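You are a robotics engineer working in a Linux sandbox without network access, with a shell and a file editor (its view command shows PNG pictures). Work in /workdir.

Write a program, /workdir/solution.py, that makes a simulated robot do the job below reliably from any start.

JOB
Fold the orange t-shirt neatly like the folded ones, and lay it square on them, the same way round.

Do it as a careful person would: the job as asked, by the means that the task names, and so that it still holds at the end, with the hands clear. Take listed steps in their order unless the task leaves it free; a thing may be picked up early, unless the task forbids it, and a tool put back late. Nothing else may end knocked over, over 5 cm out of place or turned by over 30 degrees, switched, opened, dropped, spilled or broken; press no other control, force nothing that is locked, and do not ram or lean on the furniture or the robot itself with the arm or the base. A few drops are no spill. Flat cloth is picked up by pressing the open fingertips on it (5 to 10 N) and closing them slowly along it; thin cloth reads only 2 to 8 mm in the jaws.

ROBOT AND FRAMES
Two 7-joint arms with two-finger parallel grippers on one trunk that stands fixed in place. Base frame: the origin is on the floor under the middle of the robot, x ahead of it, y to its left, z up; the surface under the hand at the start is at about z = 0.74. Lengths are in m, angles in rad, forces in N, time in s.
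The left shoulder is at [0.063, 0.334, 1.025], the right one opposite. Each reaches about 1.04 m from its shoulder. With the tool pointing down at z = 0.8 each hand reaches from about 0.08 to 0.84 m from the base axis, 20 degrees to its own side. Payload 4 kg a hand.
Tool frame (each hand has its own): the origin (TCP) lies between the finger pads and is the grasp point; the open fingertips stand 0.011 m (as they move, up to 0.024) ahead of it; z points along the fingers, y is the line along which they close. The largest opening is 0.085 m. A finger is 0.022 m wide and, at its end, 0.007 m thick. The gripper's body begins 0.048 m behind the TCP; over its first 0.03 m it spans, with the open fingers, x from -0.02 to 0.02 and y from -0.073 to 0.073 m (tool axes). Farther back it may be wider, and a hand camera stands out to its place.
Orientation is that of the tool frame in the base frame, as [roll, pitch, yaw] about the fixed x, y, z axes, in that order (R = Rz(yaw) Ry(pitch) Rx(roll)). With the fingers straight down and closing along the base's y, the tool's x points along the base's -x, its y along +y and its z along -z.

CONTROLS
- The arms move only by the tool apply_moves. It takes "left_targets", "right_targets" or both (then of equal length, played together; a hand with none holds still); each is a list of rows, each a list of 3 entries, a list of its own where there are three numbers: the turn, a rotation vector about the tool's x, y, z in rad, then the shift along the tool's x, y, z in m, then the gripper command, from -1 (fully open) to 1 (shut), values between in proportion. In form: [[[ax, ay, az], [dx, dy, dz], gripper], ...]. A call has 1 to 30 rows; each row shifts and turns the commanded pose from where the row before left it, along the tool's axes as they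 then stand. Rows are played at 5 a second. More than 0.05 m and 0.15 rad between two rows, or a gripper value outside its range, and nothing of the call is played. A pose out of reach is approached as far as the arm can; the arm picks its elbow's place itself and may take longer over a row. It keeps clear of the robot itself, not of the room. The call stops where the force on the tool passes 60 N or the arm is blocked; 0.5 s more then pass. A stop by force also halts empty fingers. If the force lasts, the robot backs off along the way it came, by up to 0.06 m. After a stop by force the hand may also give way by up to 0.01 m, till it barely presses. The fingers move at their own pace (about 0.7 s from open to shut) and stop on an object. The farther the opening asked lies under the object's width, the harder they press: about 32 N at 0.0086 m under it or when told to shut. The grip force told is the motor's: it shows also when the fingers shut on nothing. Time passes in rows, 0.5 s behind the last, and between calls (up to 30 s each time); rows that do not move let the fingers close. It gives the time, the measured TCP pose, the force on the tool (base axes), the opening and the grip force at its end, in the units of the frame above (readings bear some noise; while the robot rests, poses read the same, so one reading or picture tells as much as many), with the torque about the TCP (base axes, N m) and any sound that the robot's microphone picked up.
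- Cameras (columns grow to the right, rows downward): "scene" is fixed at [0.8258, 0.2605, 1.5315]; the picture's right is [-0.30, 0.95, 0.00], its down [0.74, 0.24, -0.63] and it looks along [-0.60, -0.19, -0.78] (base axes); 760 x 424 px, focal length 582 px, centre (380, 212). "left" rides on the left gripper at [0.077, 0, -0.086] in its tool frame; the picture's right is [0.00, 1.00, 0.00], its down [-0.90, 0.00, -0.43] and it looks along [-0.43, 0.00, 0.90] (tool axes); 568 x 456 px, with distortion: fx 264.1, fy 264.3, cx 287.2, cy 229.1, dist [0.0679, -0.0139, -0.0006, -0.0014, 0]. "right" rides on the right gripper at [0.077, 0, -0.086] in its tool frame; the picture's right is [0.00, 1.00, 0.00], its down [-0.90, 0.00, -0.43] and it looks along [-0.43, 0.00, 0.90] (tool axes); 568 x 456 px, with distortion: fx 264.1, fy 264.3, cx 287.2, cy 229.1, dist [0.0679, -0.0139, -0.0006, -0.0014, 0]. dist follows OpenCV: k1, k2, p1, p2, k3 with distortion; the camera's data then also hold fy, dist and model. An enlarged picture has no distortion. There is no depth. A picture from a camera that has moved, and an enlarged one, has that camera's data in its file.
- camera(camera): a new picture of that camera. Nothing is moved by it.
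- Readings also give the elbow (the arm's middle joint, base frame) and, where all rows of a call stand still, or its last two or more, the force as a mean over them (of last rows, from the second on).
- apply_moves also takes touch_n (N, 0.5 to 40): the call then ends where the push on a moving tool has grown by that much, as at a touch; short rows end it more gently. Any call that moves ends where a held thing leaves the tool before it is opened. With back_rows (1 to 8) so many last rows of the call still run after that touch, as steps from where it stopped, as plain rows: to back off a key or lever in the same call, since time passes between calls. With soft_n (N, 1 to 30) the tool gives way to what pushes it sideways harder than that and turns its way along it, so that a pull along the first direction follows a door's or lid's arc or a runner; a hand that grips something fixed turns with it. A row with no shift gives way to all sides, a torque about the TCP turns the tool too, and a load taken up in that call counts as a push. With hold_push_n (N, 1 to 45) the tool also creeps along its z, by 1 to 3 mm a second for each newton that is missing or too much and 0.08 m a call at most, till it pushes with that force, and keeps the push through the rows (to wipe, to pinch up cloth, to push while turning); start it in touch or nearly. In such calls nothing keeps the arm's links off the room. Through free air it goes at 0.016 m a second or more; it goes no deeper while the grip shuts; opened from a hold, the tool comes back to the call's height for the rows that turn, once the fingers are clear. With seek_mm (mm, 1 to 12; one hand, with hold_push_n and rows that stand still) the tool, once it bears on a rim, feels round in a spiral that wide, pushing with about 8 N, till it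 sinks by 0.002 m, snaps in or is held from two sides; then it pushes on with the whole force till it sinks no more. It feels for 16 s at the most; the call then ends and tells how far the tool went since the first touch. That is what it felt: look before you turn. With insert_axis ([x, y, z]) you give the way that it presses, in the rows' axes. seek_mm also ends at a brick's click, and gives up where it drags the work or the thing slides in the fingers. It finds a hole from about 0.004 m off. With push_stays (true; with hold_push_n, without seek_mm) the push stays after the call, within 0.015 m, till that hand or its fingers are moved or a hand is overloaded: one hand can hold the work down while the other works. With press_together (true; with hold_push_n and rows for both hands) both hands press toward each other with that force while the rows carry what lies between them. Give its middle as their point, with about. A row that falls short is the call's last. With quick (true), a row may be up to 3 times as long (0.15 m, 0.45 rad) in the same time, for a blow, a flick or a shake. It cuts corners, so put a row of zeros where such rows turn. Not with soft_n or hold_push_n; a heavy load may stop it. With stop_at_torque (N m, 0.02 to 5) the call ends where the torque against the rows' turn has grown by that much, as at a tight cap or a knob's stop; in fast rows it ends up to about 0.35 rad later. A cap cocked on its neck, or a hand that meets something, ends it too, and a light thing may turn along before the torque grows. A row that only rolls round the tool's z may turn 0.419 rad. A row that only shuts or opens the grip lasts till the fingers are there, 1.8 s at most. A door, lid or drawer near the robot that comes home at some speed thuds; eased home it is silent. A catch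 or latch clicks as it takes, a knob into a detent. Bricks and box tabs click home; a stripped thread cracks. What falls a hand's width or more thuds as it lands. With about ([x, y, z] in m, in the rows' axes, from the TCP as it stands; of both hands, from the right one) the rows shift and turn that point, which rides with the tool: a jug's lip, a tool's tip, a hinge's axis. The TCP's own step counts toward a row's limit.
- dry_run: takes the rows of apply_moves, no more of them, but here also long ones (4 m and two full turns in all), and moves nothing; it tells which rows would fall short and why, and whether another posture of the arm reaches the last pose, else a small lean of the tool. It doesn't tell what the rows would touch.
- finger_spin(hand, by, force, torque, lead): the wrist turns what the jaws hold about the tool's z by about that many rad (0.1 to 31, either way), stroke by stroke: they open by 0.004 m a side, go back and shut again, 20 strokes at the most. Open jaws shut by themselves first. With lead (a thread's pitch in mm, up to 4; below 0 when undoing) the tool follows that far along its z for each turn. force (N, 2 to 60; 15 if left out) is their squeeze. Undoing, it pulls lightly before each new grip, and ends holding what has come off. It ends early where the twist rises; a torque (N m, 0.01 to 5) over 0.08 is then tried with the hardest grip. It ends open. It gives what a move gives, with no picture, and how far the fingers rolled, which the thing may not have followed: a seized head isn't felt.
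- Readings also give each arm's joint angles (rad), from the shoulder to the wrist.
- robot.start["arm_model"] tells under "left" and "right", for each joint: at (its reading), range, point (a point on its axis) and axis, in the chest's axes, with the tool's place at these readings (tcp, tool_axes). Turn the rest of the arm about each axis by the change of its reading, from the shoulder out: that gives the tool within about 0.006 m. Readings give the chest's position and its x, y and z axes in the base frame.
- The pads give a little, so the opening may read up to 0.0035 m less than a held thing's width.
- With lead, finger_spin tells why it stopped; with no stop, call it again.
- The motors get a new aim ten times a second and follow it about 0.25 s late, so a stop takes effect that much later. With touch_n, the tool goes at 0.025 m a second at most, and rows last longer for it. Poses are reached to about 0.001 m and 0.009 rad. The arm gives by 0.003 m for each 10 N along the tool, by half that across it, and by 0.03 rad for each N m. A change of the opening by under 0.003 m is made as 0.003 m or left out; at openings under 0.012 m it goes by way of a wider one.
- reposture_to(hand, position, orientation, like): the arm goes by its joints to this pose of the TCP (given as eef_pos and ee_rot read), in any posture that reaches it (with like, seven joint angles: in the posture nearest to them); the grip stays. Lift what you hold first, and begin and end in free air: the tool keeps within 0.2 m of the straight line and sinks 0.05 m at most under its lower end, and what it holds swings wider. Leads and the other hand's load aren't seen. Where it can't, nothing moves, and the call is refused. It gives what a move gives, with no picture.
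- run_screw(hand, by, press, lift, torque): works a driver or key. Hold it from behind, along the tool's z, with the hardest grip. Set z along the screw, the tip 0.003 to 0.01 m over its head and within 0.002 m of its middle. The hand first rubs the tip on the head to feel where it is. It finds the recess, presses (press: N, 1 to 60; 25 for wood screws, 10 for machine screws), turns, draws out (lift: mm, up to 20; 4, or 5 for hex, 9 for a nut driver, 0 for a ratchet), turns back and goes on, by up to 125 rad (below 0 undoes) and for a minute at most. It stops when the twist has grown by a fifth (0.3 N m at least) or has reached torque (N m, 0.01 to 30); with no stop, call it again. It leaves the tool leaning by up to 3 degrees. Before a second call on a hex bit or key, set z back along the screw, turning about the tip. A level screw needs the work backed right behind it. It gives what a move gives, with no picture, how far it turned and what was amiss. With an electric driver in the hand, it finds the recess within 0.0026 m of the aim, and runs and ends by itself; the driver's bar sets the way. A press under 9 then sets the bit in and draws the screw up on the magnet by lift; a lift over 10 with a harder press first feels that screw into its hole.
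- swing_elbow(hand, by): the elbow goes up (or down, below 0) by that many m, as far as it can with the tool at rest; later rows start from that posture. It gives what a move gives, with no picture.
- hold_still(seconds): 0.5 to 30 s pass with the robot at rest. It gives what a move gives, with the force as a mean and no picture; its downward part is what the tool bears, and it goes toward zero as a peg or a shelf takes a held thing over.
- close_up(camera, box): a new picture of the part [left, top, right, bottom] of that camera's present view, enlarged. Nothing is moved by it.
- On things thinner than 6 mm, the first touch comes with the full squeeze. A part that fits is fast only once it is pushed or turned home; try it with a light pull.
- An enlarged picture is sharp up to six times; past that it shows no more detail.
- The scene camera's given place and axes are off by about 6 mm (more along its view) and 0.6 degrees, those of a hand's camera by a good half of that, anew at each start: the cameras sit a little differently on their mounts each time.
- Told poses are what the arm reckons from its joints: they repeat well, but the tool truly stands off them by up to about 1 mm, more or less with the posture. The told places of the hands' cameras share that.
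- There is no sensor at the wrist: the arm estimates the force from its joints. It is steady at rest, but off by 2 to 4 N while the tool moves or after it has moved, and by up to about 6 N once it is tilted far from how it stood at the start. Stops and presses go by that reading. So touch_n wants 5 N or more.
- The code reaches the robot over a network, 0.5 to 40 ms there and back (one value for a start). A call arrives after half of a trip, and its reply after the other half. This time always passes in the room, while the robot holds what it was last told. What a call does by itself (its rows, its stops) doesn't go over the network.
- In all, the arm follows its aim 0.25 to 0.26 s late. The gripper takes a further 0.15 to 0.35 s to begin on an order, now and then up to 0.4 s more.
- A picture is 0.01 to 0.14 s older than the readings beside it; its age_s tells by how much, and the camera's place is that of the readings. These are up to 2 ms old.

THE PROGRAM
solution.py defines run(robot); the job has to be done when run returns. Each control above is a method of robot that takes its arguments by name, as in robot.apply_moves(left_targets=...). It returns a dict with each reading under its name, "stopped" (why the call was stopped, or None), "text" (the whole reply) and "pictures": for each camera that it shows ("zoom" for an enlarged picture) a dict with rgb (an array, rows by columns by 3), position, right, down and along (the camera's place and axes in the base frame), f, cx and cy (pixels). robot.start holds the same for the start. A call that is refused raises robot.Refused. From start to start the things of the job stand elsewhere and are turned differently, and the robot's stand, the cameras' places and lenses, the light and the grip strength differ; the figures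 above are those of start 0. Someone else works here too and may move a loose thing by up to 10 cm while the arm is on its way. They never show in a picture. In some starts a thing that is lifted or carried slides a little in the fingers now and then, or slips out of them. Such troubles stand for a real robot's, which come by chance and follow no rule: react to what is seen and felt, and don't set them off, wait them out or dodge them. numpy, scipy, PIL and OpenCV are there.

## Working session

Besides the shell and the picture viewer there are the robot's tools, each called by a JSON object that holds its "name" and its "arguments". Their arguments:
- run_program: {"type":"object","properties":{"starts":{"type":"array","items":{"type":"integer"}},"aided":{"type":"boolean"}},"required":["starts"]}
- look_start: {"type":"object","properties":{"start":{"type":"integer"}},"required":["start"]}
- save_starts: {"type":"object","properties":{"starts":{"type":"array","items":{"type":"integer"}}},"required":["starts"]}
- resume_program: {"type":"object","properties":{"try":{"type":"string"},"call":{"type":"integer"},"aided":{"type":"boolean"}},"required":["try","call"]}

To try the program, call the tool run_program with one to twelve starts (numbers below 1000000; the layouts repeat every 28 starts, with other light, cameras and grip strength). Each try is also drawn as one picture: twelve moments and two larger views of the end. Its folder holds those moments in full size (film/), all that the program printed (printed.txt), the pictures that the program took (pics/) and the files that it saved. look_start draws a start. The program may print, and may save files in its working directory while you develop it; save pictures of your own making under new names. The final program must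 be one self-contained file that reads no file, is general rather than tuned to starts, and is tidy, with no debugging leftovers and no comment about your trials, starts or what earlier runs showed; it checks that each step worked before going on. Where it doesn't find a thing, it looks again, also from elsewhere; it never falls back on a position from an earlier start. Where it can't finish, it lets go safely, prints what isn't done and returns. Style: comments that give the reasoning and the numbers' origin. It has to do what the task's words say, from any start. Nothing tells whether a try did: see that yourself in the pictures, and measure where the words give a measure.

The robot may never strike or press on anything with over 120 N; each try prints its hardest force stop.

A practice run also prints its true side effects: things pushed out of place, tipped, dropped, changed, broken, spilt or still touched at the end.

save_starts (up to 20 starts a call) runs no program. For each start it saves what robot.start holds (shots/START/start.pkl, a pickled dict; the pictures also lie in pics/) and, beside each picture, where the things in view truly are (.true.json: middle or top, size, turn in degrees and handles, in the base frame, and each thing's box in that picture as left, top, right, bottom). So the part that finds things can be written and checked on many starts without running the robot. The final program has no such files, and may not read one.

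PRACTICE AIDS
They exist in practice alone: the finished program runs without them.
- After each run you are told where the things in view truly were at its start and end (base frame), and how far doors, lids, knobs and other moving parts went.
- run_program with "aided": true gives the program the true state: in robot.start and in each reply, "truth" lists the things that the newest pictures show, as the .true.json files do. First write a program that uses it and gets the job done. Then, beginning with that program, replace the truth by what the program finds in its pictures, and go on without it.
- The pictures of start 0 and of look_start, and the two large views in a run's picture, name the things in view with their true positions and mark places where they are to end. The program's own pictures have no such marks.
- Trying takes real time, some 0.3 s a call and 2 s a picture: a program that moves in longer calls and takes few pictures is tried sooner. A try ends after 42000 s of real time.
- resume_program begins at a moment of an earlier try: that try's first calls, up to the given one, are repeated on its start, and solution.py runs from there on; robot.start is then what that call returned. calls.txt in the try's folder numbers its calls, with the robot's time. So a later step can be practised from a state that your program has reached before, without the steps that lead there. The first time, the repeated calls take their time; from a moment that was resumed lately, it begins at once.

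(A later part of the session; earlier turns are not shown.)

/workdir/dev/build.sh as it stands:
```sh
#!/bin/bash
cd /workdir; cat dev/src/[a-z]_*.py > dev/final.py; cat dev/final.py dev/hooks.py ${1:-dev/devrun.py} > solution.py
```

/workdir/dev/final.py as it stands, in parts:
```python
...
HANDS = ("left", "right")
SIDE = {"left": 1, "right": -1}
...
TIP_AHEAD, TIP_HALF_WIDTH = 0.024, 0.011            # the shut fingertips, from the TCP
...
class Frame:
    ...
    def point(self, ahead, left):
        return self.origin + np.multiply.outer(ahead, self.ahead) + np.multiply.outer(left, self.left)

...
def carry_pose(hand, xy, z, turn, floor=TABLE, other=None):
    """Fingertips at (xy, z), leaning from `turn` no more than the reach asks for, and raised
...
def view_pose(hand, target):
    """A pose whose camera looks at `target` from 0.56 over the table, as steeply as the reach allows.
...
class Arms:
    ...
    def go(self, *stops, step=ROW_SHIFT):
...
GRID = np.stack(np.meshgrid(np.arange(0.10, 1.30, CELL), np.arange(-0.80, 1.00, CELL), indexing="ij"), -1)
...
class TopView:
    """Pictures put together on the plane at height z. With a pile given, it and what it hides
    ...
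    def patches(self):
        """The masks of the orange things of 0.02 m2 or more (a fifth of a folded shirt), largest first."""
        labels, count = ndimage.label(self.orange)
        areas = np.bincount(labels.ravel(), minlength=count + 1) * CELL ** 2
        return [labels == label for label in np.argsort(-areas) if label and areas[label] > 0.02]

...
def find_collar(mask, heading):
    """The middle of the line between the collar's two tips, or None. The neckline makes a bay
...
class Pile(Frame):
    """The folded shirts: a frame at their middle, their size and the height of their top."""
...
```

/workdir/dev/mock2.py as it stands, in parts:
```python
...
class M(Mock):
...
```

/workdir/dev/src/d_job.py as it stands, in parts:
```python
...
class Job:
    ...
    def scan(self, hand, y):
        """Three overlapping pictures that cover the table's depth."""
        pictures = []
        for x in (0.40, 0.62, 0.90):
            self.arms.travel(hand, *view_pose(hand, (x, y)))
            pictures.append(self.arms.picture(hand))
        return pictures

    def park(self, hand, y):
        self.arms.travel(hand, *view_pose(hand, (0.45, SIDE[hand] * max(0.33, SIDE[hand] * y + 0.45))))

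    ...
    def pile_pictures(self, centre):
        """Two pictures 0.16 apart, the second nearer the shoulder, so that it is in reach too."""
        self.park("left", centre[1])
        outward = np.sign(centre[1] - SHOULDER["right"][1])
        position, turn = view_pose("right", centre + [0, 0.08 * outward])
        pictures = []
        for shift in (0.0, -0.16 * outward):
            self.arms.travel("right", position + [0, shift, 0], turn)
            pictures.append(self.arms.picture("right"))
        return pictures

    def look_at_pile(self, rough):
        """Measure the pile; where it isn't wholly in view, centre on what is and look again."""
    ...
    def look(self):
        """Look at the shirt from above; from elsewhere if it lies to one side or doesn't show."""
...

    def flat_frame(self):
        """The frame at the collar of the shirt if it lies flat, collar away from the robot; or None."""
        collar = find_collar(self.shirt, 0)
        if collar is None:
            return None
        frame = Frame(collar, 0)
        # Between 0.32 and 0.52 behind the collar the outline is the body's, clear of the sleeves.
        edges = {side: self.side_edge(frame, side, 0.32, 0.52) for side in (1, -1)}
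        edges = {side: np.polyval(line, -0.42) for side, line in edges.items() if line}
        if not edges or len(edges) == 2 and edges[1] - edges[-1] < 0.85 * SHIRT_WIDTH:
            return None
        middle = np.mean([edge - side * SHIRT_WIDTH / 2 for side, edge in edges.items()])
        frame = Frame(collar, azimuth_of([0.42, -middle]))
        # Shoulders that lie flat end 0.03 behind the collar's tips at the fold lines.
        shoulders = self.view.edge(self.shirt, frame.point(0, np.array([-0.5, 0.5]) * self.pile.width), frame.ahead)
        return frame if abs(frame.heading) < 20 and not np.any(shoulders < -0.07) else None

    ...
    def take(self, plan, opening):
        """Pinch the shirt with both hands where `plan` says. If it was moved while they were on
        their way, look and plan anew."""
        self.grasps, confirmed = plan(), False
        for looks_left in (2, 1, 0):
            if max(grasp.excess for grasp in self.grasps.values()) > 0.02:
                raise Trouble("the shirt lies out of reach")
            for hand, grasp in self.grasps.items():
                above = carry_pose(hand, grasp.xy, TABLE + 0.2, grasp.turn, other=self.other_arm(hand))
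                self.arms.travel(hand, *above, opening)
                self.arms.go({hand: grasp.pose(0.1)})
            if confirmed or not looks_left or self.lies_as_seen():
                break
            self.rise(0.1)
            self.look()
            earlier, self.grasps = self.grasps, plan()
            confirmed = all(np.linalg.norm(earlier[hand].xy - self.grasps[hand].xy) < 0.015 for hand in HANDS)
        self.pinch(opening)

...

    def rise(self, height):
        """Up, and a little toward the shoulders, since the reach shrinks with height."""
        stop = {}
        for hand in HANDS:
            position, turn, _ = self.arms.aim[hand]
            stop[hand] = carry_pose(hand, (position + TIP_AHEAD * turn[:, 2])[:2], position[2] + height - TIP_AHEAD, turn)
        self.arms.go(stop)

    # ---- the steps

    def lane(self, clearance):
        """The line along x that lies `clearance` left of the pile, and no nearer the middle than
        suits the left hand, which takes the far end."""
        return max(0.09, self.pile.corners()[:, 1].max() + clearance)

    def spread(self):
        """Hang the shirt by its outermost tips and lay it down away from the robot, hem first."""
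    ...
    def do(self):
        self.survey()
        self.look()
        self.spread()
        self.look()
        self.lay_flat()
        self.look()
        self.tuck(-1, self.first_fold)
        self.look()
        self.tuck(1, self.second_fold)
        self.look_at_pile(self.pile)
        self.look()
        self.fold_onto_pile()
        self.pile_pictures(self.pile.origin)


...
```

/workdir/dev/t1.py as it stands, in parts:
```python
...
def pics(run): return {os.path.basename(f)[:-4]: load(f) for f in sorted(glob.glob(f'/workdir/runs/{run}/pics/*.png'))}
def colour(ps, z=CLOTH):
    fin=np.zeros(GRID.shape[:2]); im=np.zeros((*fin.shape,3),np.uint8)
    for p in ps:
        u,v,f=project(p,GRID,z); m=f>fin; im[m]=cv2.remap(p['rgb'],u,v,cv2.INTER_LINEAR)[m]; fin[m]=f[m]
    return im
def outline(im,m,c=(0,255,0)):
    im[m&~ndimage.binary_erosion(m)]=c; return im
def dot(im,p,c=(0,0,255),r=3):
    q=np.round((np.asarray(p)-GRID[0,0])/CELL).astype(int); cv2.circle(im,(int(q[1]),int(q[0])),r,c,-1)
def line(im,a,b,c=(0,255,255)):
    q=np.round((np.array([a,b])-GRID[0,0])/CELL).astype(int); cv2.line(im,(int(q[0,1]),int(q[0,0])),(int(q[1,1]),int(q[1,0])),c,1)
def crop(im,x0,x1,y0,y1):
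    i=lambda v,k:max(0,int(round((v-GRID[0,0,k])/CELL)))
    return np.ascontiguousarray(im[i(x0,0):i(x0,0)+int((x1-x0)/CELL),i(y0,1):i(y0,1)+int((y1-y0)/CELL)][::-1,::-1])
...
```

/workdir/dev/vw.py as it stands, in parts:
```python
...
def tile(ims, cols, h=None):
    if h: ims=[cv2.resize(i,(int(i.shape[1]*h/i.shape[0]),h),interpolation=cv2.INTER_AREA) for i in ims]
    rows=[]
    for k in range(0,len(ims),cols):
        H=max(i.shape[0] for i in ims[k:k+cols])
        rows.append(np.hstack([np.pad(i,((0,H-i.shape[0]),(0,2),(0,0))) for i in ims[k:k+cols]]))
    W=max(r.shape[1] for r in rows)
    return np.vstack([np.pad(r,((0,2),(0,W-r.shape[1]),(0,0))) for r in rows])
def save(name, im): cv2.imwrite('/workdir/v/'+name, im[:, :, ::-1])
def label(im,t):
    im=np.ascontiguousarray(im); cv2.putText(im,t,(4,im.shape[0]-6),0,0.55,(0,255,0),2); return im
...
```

```bash
cd /workdir/dev/src
python3 - <<'P'
f='d_job.py'; s=open(f).read()
s=s.replace("for x in (0.40, 0.62, 0.90):","for x in (0.62, 0.40, 0.90):")
s=s.replace("view_pose(hand, (0.45, SIDE","view_pose(hand, (0.58, SIDE")
a=s.index("    def rise("); b=s.index("    # ---- the steps")
s=s[:a]+'''    def rise(self, height):
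        """Lift both hands; a right hand that has reached in under the left arm also withdraws."""
        stop = {}
        for hand in HANDS:
            position, turn, _ = self.arms.aim[hand]
            x, y, z = position + TIP_AHEAD * turn[:, 2]
            stop[hand] = carry_pose(hand, (x, min(y, 0.1) if hand == "right" else y), z + height, turn)
        self.arms.go(stop)

'''+s[b:]
s=s.replace("""        self.look_at_pile(self.pile)
        self.look()
""","""        self.look()
        self.look_at_pile(self.pile)
""")
open(f,'w').write(s)
P
cd /workdir; dev/build.sh; (timeout 280 python3 dev/mock2.py 15 11 19 26 14 2>&1 | cut -c1-150 | head -40); python3 - <<'P'
exec(open('/workdir/dev/t1.py').read())
def flip(p,c):
    p=dict(p); M=np.diag([-1.,-1,1]); p['position']=M@(np.array(p['position'])-[*c,0])+[*c,0]
    for k in ('right','down','along'): p[k]=M@np.array(p[k])
    return p
T=[]
class J(Job):
    def __init__(s): pass
for run,names,kind in [('010_start3',['031_left','035_left'],0),('014_start3',['051_left'],1),('014_start3',['066_left'],2)]+[(f'010_start{k}',None,0) for k in (0,1,2,4,5,6,7,9,14)]:
    P=pics(run); 
    if names is None: names=[n for n in P if 'left' in n][-2:]
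    ps=[flip(P[n],(0.62,0.15)) for n in names]
    if kind: 
        for p in ps: p['rgb']=p['rgb']
    j=J(); j.view=TopView(ps); j.shirt=j.view.patches()[0]; j.near=0.2; j.pile=Pile((0,0),0,0.354,0.276,0.77)
    im=outline(colour(ps),j.shirt); c=find_collar(j.shirt,0); f=j.flat_frame()
    print(run,kind,c,None if f is None else round(f.heading,1))
    if c is not None: dot(im,c)
    if f: line(im,f.origin,f.point(-0.68,0))
    T.append(label(cv2.resize(crop(im,0.2,1.05,-0.3,0.5),None,fx=0.75,fy=0.75,interpolation=cv2.INTER_AREA),run))
save('p.jpg',tile(T,6))
P
```

```text
start 15 time 195 calls 128 releases 5 gap (np.float64(0.112), 90) cpu 9
start 11 time 185 calls 127 releases 5 gap (np.float64(0.124), 95) cpu 7
start 19 time 187 calls 126 releases 5 gap (np.float64(0.109), 94) cpu 7
start 26 time 183 calls 126 releases 5 gap (np.float64(0.125), 94) cpu 7
start 14 time 183 calls 126 releases 5 gap (np.float64(0.121), 94) cpu 8
010_start3 0 [0.93812254 0.08828876] 1.0
014_start3 1 None None
014_start3 2 None None
010_start0 0 [0.93301836 0.1187515 ] 4.4
010_start1 0 None None
010_start2 0 None None
010_start4 0 None None
010_start5 0 [0.94705357 0.14185681] 1.8
010_start6 0 [0.962      0.06549051] 2.2
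010_start7 0 [0.93672657 0.27791988] None
010_start9 0 [0.97195222 0.10042314] 0.8
010_start14 0 None None
```

View /workdir/v/p.jpg

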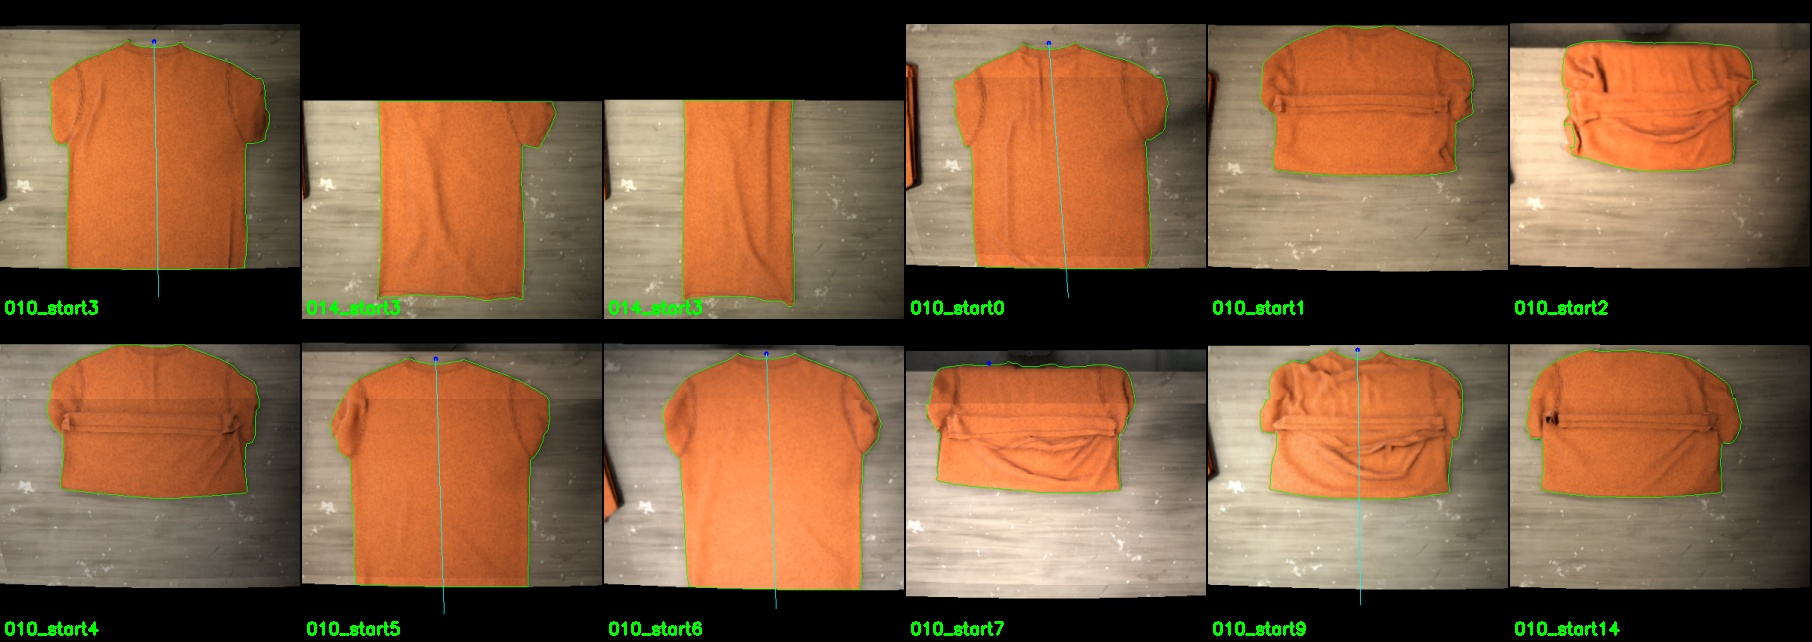

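```bash
cd /workdir/dev/src
python3 - <<'P'
f='d_job.py'; s=open(f).read()
s=s.replace('''    def flat_frame(self):''','''    def collar(self):
        """The collar's middle. Where a tip is turned over, the neckline makes no bay; the
        shoulders still slope away from it, so the middle of the farthest 0.025 serves."""
        collar = find_collar(self.shirt, 0)
        cloth = GRID[self.shirt]
        end = cloth[:, 0].max()
        if collar is None or collar[0] < end - 0.03:
            collar = np.array([end, cloth[cloth[:, 0] > end - 0.025, 1].mean()])
        return collar

    def flat_frame(self):''')
s=s.replace('''        collar = find_collar(self.shirt, 0)
        if collar is None:
            return None
''','''        collar = self.collar()
''')
open(f,'w').write(s)
P
cd /workdir; dev/build.sh; timeout 280 python3 dev/mock2.py 0 12 2>&1 | cut -c1-150 | head
```

```text
start 0 time 180 calls 126 releases 5 gap (np.float64(0.117), 74) cpu 8
start 12 time 184 calls 126 releases 5 gap (np.float64(0.116), 94) cpu 10
```

{"name": "run_program", "arguments": {"starts": [0,3,8,11,12,13,14,15,17,19,21,26], "aided": true}}

```text
start 0: the program crashed; ended at 30 s after 15 calls; force stops 0; side effects: none; picture: runs/017_start0/film.png
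truly, at the start (base frame, m): orange t-shirt middle [0.511, 0.134, 0.764], its own corners (two of the hem, then the upper outer ends) [[0.356, 0.224, 0.742], [0.297, 0.131, 0.755], [0.569, -0.054, 0.741], [0.439, 0.22, 0.775]], the middle of its top edge [0.665, 0.137, 0.742], 27% lying open; folded orange t-shirt middle [0.544, -0.301, 0.769], turned -88.0 degrees; folded orange t-shirt middle [0.55, -0.307, 0.749], turned -91.0 degrees
truly, at the end (base frame, m): orange t-shirt middle [0.511, 0.134, 0.764], its own corners (two of the hem, then the upper outer ends) [[0.356, 0.224, 0.742], [0.297, 0.131, 0.755], [0.569, -0.054, 0.741], [0.439, 0.22, 0.775]], the middle of its top edge [0.665, 0.137, 0.742], 27% lying open; folded orange t-shirt middle [0.544, -0.301, 0.769], turned -88.0 degrees
Traceback (most recent call last):
  File "solution.py", line 914, in run
    try: _run(r)
         ~~~~^^^
  File "solution.py", line 865, in run
    Job(robot).do()
    ~~~~~~~~~~~~~^^
  File "solution.py", line 849, in do
    self.survey()
    ~~~~~~~~~~~^^
  File "solution.py", line 509, in survey
    view = TopView(pictures)
  File "solution.py", line 319, in __init__
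    u, v, fineness = project(picture, GRID, z)
                     ~~~~~~~^^^^^^^^^^^^^^^^^^
  File "solution.py", line 275, in project
    k1, k2, p1, p2, k3 = picture.get("dist") or np.zeros(5)
                         ^^^^^^^^^^^^^^^^^^^^^^^^^^^^^^^^^^
ValueError: The truth value of an array with more than one element is ambiguous. Use a.any() or a.all()

start 3: the program crashed; ended at 27 s after 15 calls; force stops 0; side effects: none; picture: runs/017_start3/film.png
truly, at the start (base frame, m): orange t-shirt middle [0.537, 0.101, 0.764], its own corners (two of the hem, then the upper outer ends) [[0.396, 0.212, 0.742], [0.325, 0.129, 0.755], [0.567, -0.093, 0.741], [0.478, 0.197, 0.775]], the middle of its top edge [0.69, 0.081, 0.742], 27% lying open; folded orange t-shirt middle [0.581, -0.318, 0.769], turned -87.0 degrees; folded orange t-shirt middle [0.586, -0.323, 0.749], turned -89.0 degrees
truly, at the end (base frame, m): orange t-shirt middle [0.537, 0.101, 0.764], its own corners (two of the hem, then the upper outer ends) [[0.396, 0.212, 0.742], [0.325, 0.129, 0.755], [0.567, -0.093, 0.741], [0.478, 0.197, 0.775]], the middle of its top edge [0.69, 0.081, 0.742], 27% lying open; folded orange t-shirt middle [0.581, -0.318, 0.769], turned -87.0 degrees; folded orange t-shirt middle [0.586, -0.323, 0.749], turned -89.0 degrees
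Traceback (most recent call last):
  File "solution.py", line 914, in run
    try: _run(r)
         ~~~~^^^
  File "solution.py", line 865, in run
    Job(robot).do()
    ~~~~~~~~~~~~~^^
  File "solution.py", line 849, in do
    self.survey()
    ~~~~~~~~~~~^^
  File "solution.py", line 509, in survey
    view = TopView(pictures)
  File "solution.py", line 319, in __init__
    u, v, fineness = project(picture, GRID, z)
                     ~~~~~~~^^^^^^^^^^^^^^^^^^
  File "solution.py", line 275, in project
    k1, k2, p1, p2, k3 = picture.get("dist") or np.zeros(5)
                         ^^^^^^^^^^^^^^^^^^^^^^^^^^^^^^^^^^
ValueError: The truth value of an array with more than one element is ambiguous. Use a.any() or a.all()

start 8: the program crashed; ended at 29 s after 15 calls; force stops 0; side effects: none; picture: runs/017_start8/film.png
truly, at the start (base frame, m): orange t-shirt middle [0.559, 0.165, 0.764], its own corners (two of the hem, then the upper outer ends) [[0.399, 0.246, 0.742], [0.345, 0.15, 0.755], [0.627, -0.02, 0.741], [0.482, 0.247, 0.775]], the middle of its top edge [0.713, 0.175, 0.742], 27% lying open; folded orange t-shirt middle [0.524, -0.279, 0.769], turned -92.0 degrees; folded orange t-shirt middle [0.529, -0.29, 0.749], turned -95.0 degrees
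truly, at the end (base frame, m): orange t-shirt middle [0.559, 0.165, 0.764], its own corners (two of the hem, then the upper outer ends) [[0.399, 0.246, 0.742], [0.345, 0.15, 0.755], [0.627, -0.02, 0.741], [0.482, 0.247, 0.775]], the middle of its top edge [0.713, 0.175, 0.742], 27% lying open; folded orange t-shirt middle [0.524, -0.279, 0.769], turned -92.0 degrees
Traceback (most recent call last):
  File "solution.py", line 914, in run
    try: _run(r)
         ~~~~^^^
  File "solution.py", line 865, in run
    Job(robot).do()
    ~~~~~~~~~~~~~^^
  File "solution.py", line 849, in do
    self.survey()
    ~~~~~~~~~~~^^
  File "solution.py", line 509, in survey
    view = TopView(pictures)
  File "solution.py", line 319, in __init__
    u, v, fineness = project(picture, GRID, z)
                     ~~~~~~~^^^^^^^^^^^^^^^^^^
  File "solution.py", line 275, in project
    k1, k2, p1, p2, k3 = picture.get("dist") or np.zeros(5)
                         ^^^^^^^^^^^^^^^^^^^^^^^^^^^^^^^^^^
ValueError: The truth value of an array with more than one element is ambiguous. Use a.any() or a.all()

start 11: the program crashed; ended at 28 s after 15 calls; force stops 0; side effects: none; picture: runs/017_start11/film.png
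truly, at the start (base frame, m): orange t-shirt middle [0.61, 0.335, 0.764], its own corners (two of the hem, then the upper outer ends) [[0.457, 0.43, 0.742], [0.395, 0.339, 0.755], [0.661, 0.145, 0.741], [0.54, 0.424, 0.775]], the middle of its top edge [0.764, 0.332, 0.742], 27% lying open; folded orange t-shirt middle [0.615, -0.103, 0.769], turned -99.0 degrees; folded orange t-shirt middle [0.618, -0.113, 0.749], turned -101.0 degrees
truly, at the end (base frame, m): orange t-shirt middle [0.61, 0.335, 0.764], its own corners (two of the hem, then the upper outer ends) [[0.457, 0.43, 0.742], [0.395, 0.339, 0.755], [0.661, 0.145, 0.741], [0.54, 0.424, 0.775]], the middle of its top edge [0.764, 0.332, 0.742], 27% lying open; folded orange t-shirt middle [0.615, -0.103, 0.769], turned -99.0 degrees
Traceback (most recent call last):
  File "solution.py", line 914, in run
    try: _run(r)
         ~~~~^^^
  File "solution.py", line 865, in run
    Job(robot).do()
    ~~~~~~~~~~~~~^^
  File "solution.py", line 849, in do
    self.survey()
    ~~~~~~~~~~~^^
  File "solution.py", line 509, in survey
    view = TopView(pictures)
  File "solution.py", line 319, in __init__
    u, v, fineness = project(picture, GRID, z)
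                     ~~~~~~~^^^^^^^^^^^^^^^^^^
  File "solution.py", line 275, in project
    k1, k2, p1, p2, k3 = picture.get("dist") or np.zeros(5)
                         ^^^^^^^^^^^^^^^^^^^^^^^^^^^^^^^^^^
ValueError: The truth value of an array with more than one element is ambiguous. Use a.any() or a.all()

start 12: the program crashed; ended at 28 s after 15 calls; force stops 0; side effects: none; picture: runs/017_start12/film.png
truly, at the start (base frame, m): orange t-shirt middle [0.484, 0.038, 0.764], its own corners (two of the hem, then the upper outer ends) [[0.342, 0.148, 0.742], [0.271, 0.064, 0.755], [0.516, -0.156, 0.741], [0.424, 0.133, 0.775]], the middle of its top edge [0.637, 0.02, 0.742], 27% lying open; folded orange t-shirt middle [0.505, -0.408, 0.769], turned -102.0 degrees; folded orange t-shirt middle [0.506, -0.414, 0.749], turned -105.0 degrees
truly, at the end (base frame, m): orange t-shirt middle [0.484, 0.038, 0.764], its own corners (two of the hem, then the upper outer ends) [[0.342, 0.148, 0.742], [0.271, 0.064, 0.755], [0.516, -0.156, 0.741], [0.424, 0.133, 0.775]], the middle of its top edge [0.637, 0.02, 0.742], 27% lying open
Traceback (most recent call last):
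  File "solution.py", line 914, in run
    try: _run(r)
         ~~~~^^^
  File "solution.py", line 865, in run
    Job(robot).do()
    ~~~~~~~~~~~~~^^
  File "solution.py", line 849, in do
    self.survey()
    ~~~~~~~~~~~^^
  File "solution.py", line 509, in survey
    view = TopView(pictures)
  File "solution.py", line 319, in __init__
    u, v, fineness = project(picture, GRID, z)
                     ~~~~~~~^^^^^^^^^^^^^^^^^^
  File "solution.py", line 275, in project
    k1, k2, p1, p2, k3 = picture.get("dist") or np.zeros(5)
                         ^^^^^^^^^^^^^^^^^^^^^^^^^^^^^^^^^^
ValueError: The truth value of an array with more than one element is ambiguous. Use a.any() or a.all()

start 13: the program crashed; ended at 31 s after 15 calls; force stops 0; side effects: none; picture: runs/017_start13/film.png
truly, at the start (base frame, m): orange t-shirt middle [0.569, 0.112, 0.764], its own corners (two of the hem, then the upper outer ends) [[0.416, 0.204, 0.742], [0.355, 0.113, 0.755], [0.624, -0.077, 0.741], [0.499, 0.199, 0.775]], the middle of its top edge [0.724, 0.111, 0.742], 27% lying open; folded orange t-shirt middle [0.618, -0.347, 0.769], turned -98.0 degrees; folded orange t-shirt middle [0.621, -0.358, 0.749], turned -101.0 degrees
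truly, at the end (base frame, m): orange t-shirt middle [0.569, 0.112, 0.764], its own corners (two of the hem, then the upper outer ends) [[0.416, 0.204, 0.742], [0.355, 0.113, 0.755], [0.624, -0.077, 0.741], [0.499, 0.199, 0.775]], the middle of its top edge [0.724, 0.111, 0.742], 27% lying open; folded orange t-shirt middle [0.618, -0.347, 0.769], turned -98.0 degrees; folded orange t-shirt middle [0.621, -0.358, 0.749], turned -101.0 degrees
Traceback (most recent call last):
  File "solution.py", line 914, in run
    try: _run(r)
         ~~~~^^^
  File "solution.py", line 865, in run
    Job(robot).do()
    ~~~~~~~~~~~~~^^
  File "solution.py", line 849, in do
    self.survey()
    ~~~~~~~~~~~^^
  File "solution.py", line 509, in survey
    view = TopView(pictures)
  File "solution.py", line 319, in __init__
    u, v, fineness = project(picture, GRID, z)
                     ~~~~~~~^^^^^^^^^^^^^^^^^^
  File "solution.py", line 275, in project
    k1, k2, p1, p2, k3 = picture.get("dist") or np.zeros(5)
                         ^^^^^^^^^^^^^^^^^^^^^^^^^^^^^^^^^^
ValueError: The truth value of an array with more than one element is ambiguous. Use a.any() or a.all()

start 14: the program crashed; ended at 27 s after 15 calls; force stops 0; side effects: none; picture: runs/017_start14/film.png
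truly, at the start (base frame, m): orange t-shirt middle [0.508, -0.006, 0.764], its own corners (two of the hem, then the upper outer ends) [[0.359, 0.094, 0.742], [0.294, 0.005, 0.755], [0.553, -0.197, 0.741], [0.441, 0.085, 0.775]], the middle of its top edge [0.662, -0.013, 0.742], 27% lying open; folded orange t-shirt middle [0.53, -0.454, 0.769], turned -69.0 degrees; folded orange t-shirt middle [0.534, -0.464, 0.749], turned -72.0 degrees
truly, at the end (base frame, m): orange t-shirt middle [0.508, -0.006, 0.764], its own corners (two of the hem, then the upper outer ends) [[0.359, 0.094, 0.742], [0.294, 0.005, 0.755], [0.553, -0.197, 0.741], [0.441, 0.085, 0.775]], the middle of its top edge [0.662, -0.013, 0.742], 27% lying open
Traceback (most recent call last):
  File "solution.py", line 914, in run
    try: _run(r)
         ~~~~^^^
  File "solution.py", line 865, in run
    Job(robot).do()
    ~~~~~~~~~~~~~^^
  File "solution.py", line 849, in do
    self.survey()
    ~~~~~~~~~~~^^
  File "solution.py", line 509, in survey
    view = TopView(pictures)
  File "solution.py", line 319, in __init__
    u, v, fineness = project(picture, GRID, z)
                     ~~~~~~~^^^^^^^^^^^^^^^^^^
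  File "solution.py", line 275, in project
    k1, k2, p1, p2, k3 = picture.get("dist") or np.zeros(5)
                         ^^^^^^^^^^^^^^^^^^^^^^^^^^^^^^^^^^
ValueError: The truth value of an array with more than one element is ambiguous. Use a.any() or a.all()

start 15: the program crashed; ended at 27 s after 15 calls; force stops 0; side effects: none; picture: runs/017_start15/film.png
truly, at the start (base frame, m): orange t-shirt middle [0.57, 0.497, 0.764], its own corners (two of the hem, then the upper outer ends) [[0.425, 0.603, 0.742], [0.356, 0.517, 0.755], [0.607, 0.304, 0.741], [0.507, 0.591, 0.775]], the middle of its top edge [0.724, 0.483, 0.742], 27% lying open; folded orange t-shirt middle [0.604, 0.052, 0.769], turned -80.0 degrees; folded orange t-shirt middle [0.609, 0.053, 0.749], turned -83.0 degrees
truly, at the end (base frame, m): orange t-shirt middle [0.57, 0.497, 0.764], its own corners (two of the hem, then the upper outer ends) [[0.425, 0.603, 0.742], [0.356, 0.517, 0.755], [0.607, 0.304, 0.741], [0.507, 0.591, 0.775]], the middle of its top edge [0.724, 0.483, 0.742], 27% lying open
Traceback (most recent call last):
  File "solution.py", line 914, in run
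    try: _run(r)
         ~~~~^^^
  File "solution.py", line 865, in run
    Job(robot).do()
    ~~~~~~~~~~~~~^^
  File "solution.py", line 849, in do
    self.survey()
    ~~~~~~~~~~~^^
  File "solution.py", line 509, in survey
    view = TopView(pictures)
  File "solution.py", line 319, in __init__
    u, v, fineness = project(picture, GRID, z)
                     ~~~~~~~^^^^^^^^^^^^^^^^^^
  File "solution.py", line 275, in project
    k1, k2, p1, p2, k3 = picture.get("dist") or np.zeros(5)
                         ^^^^^^^^^^^^^^^^^^^^^^^^^^^^^^^^^^
ValueError: The truth value of an array with more than one element is ambiguous. Use a.any() or a.all()

start 17: the program crashed; ended at 28 s after 15 calls; force stops 0; side effects: none; picture: runs/017_start17/film.png
truly, at the start (base frame, m): orange t-shirt middle [0.497, 0.082, 0.764], its own corners (two of the hem, then the upper outer ends) [[0.348, 0.182, 0.742], [0.283, 0.094, 0.755], [0.542, -0.109, 0.741], [0.431, 0.173, 0.775]], the middle of its top edge [0.651, 0.074, 0.742], 27% lying open; folded orange t-shirt middle [0.469, -0.346, 0.769], turned -80.0 degrees; folded orange t-shirt middle [0.474, -0.346, 0.749], turned -82.0 degrees
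truly, at the end (base frame, m): orange t-shirt middle [0.497, 0.082, 0.764], its own corners (two of the hem, then the upper outer ends) [[0.348, 0.182, 0.742], [0.283, 0.094, 0.755], [0.542, -0.109, 0.741], [0.431, 0.173, 0.775]], the middle of its top edge [0.651, 0.074, 0.742], 27% lying open
Traceback (most recent call last):
  File "solution.py", line 914, in run
    try: _run(r)
         ~~~~^^^
  File "solution.py", line 865, in run
    Job(robot).do()
    ~~~~~~~~~~~~~^^
  File "solution.py", line 849, in do
    self.survey()
    ~~~~~~~~~~~^^
  File "solution.py", line 509, in survey
    view = TopView(pictures)
  File "solution.py", line 319, in __init__
    u, v, fineness = project(picture, GRID, z)
                     ~~~~~~~^^^^^^^^^^^^^^^^^^
  File "solution.py", line 275, in project
    k1, k2, p1, p2, k3 = picture.get("dist") or np.zeros(5)
                         ^^^^^^^^^^^^^^^^^^^^^^^^^^^^^^^^^^
ValueError: The truth value of an array with more than one element is ambiguous. Use a.any() or a.all()

start 19: the program crashed; ended at 25 s after 15 calls; force stops 0; side effects: none; picture: runs/017_start19/film.png
truly, at the start (base frame, m): orange t-shirt middle [0.466, 0.391, 0.764], its own corners (two of the hem, then the upper outer ends) [[0.308, 0.475, 0.742], [0.252, 0.38, 0.755], [0.531, 0.205, 0.741], [0.391, 0.474, 0.775]], the middle of its top edge [0.621, 0.399, 0.742], 27% lying open; folded orange t-shirt middle [0.524, -0.039, 0.769], turned -91.0 degrees; folded orange t-shirt middle [0.53, -0.049, 0.749], turned -94.0 degrees
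truly, at the end (base frame, m): orange t-shirt middle [0.466, 0.391, 0.764], its own corners (two of the hem, then the upper outer ends) [[0.308, 0.475, 0.742], [0.252, 0.38, 0.755], [0.531, 0.205, 0.741], [0.391, 0.474, 0.775]], the middle of its top edge [0.621, 0.399, 0.742], 27% lying open
Traceback (most recent call last):
  File "solution.py", line 914, in run
    try: _run(r)
         ~~~~^^^
  File "solution.py", line 865, in run
    Job(robot).do()
    ~~~~~~~~~~~~~^^
  File "solution.py", line 849, in do
    self.survey()
    ~~~~~~~~~~~^^
  File "solution.py", line 509, in survey
    view = TopView(pictures)
  File "solution.py", line 319, in __init__
    u, v, fineness = project(picture, GRID, z)
                     ~~~~~~~^^^^^^^^^^^^^^^^^^
  File "solution.py", line 275, in project
    k1, k2, p1, p2, k3 = picture.get("dist") or np.zeros(5)
                         ^^^^^^^^^^^^^^^^^^^^^^^^^^^^^^^^^^
ValueError: The truth value of an array with more than one element is ambiguous. Use a.any() or a.all()

start 21: the program crashed; ended at 28 s after 15 calls; force stops 0; side effects: none; picture: runs/017_start21/film.png
truly, at the start (base frame, m): orange t-shirt middle [0.49, -0.027, 0.764], its own corners (two of the hem, then the upper outer ends) [[0.34, 0.071, 0.742], [0.276, -0.019, 0.755], [0.537, -0.218, 0.741], [0.422, 0.063, 0.775]], the middle of its top edge [0.644, -0.033, 0.742], 27% lying open; folded orange t-shirt middle [0.507, -0.449, 0.769], turned -103.0 degrees; folded orange t-shirt middle [0.509, -0.454, 0.749], turned -105.0 degrees
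truly, at the end (base frame, m): orange t-shirt middle [0.49, -0.027, 0.764], its own corners (two of the hem, then the upper outer ends) [[0.34, 0.071, 0.742], [0.276, -0.019, 0.755], [0.537, -0.218, 0.741], [0.422, 0.063, 0.775]], the middle of its top edge [0.644, -0.033, 0.742], 27% lying open
Traceback (most recent call last):
  File "solution.py", line 914, in run
    try: _run(r)
         ~~~~^^^
  File "solution.py", line 865, in run
    Job(robot).do()
    ~~~~~~~~~~~~~^^
  File "solution.py", line 849, in do
    self.survey()
    ~~~~~~~~~~~^^
  File "solution.py", line 509, in survey
    view = TopView(pictures)
  File "solution.py", line 319, in __init__
    u, v, fineness = project(picture, GRID, z)
                     ~~~~~~~^^^^^^^^^^^^^^^^^^
  File "solution.py", line 275, in project
    k1, k2, p1, p2, k3 = picture.get("dist") or np.zeros(5)
                         ^^^^^^^^^^^^^^^^^^^^^^^^^^^^^^^^^^
ValueError: The truth value of an array with more than one element is ambiguous. Use a.any() or a.all()

start 26: the program crashed; ended at 29 s after 15 calls; force stops 0; side effects: none; picture: runs/017_start26/film.png
truly, at the start (base frame, m): orange t-shirt middle [0.592, -0.063, 0.764], its own corners (two of the hem, then the upper outer ends) [[0.449, 0.046, 0.742], [0.379, -0.038, 0.755], [0.625, -0.256, 0.741], [0.531, 0.032, 0.775]], the middle of its top edge [0.745, -0.08, 0.742], 27% lying open; folded orange t-shirt middle [0.567, -0.469, 0.769], turned -91.0 degrees
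truly, at the end (base frame, m): orange t-shirt middle [0.592, -0.063, 0.764], its own corners (two of the hem, then the upper outer ends) [[0.449, 0.046, 0.742], [0.379, -0.038, 0.755], [0.625, -0.256, 0.741], [0.531, 0.032, 0.775]], the middle of its top edge [0.745, -0.08, 0.742], 27% lying open
Traceback (most recent call last):
  File "solution.py", line 914, in run
    try: _run(r)
         ~~~~^^^
  File "solution.py", line 865, in run
    Job(robot).do()
    ~~~~~~~~~~~~~^^
  File "solution.py", line 849, in do
    self.survey()
    ~~~~~~~~~~~^^
  File "solution.py", line 509, in survey
    view = TopView(pictures)
  File "solution.py", line 319, in __init__
    u, v, fineness = project(picture, GRID, z)
                     ~~~~~~~^^^^^^^^^^^^^^^^^^
  File "solution.py", line 275, in project
    k1, k2, p1, p2, k3 = picture.get("dist") or np.zeros(5)
                         ^^^^^^^^^^^^^^^^^^^^^^^^^^^^^^^^^^
ValueError: The truth value of an array with more than one element is ambiguous. Use a.any() or a.all()
```

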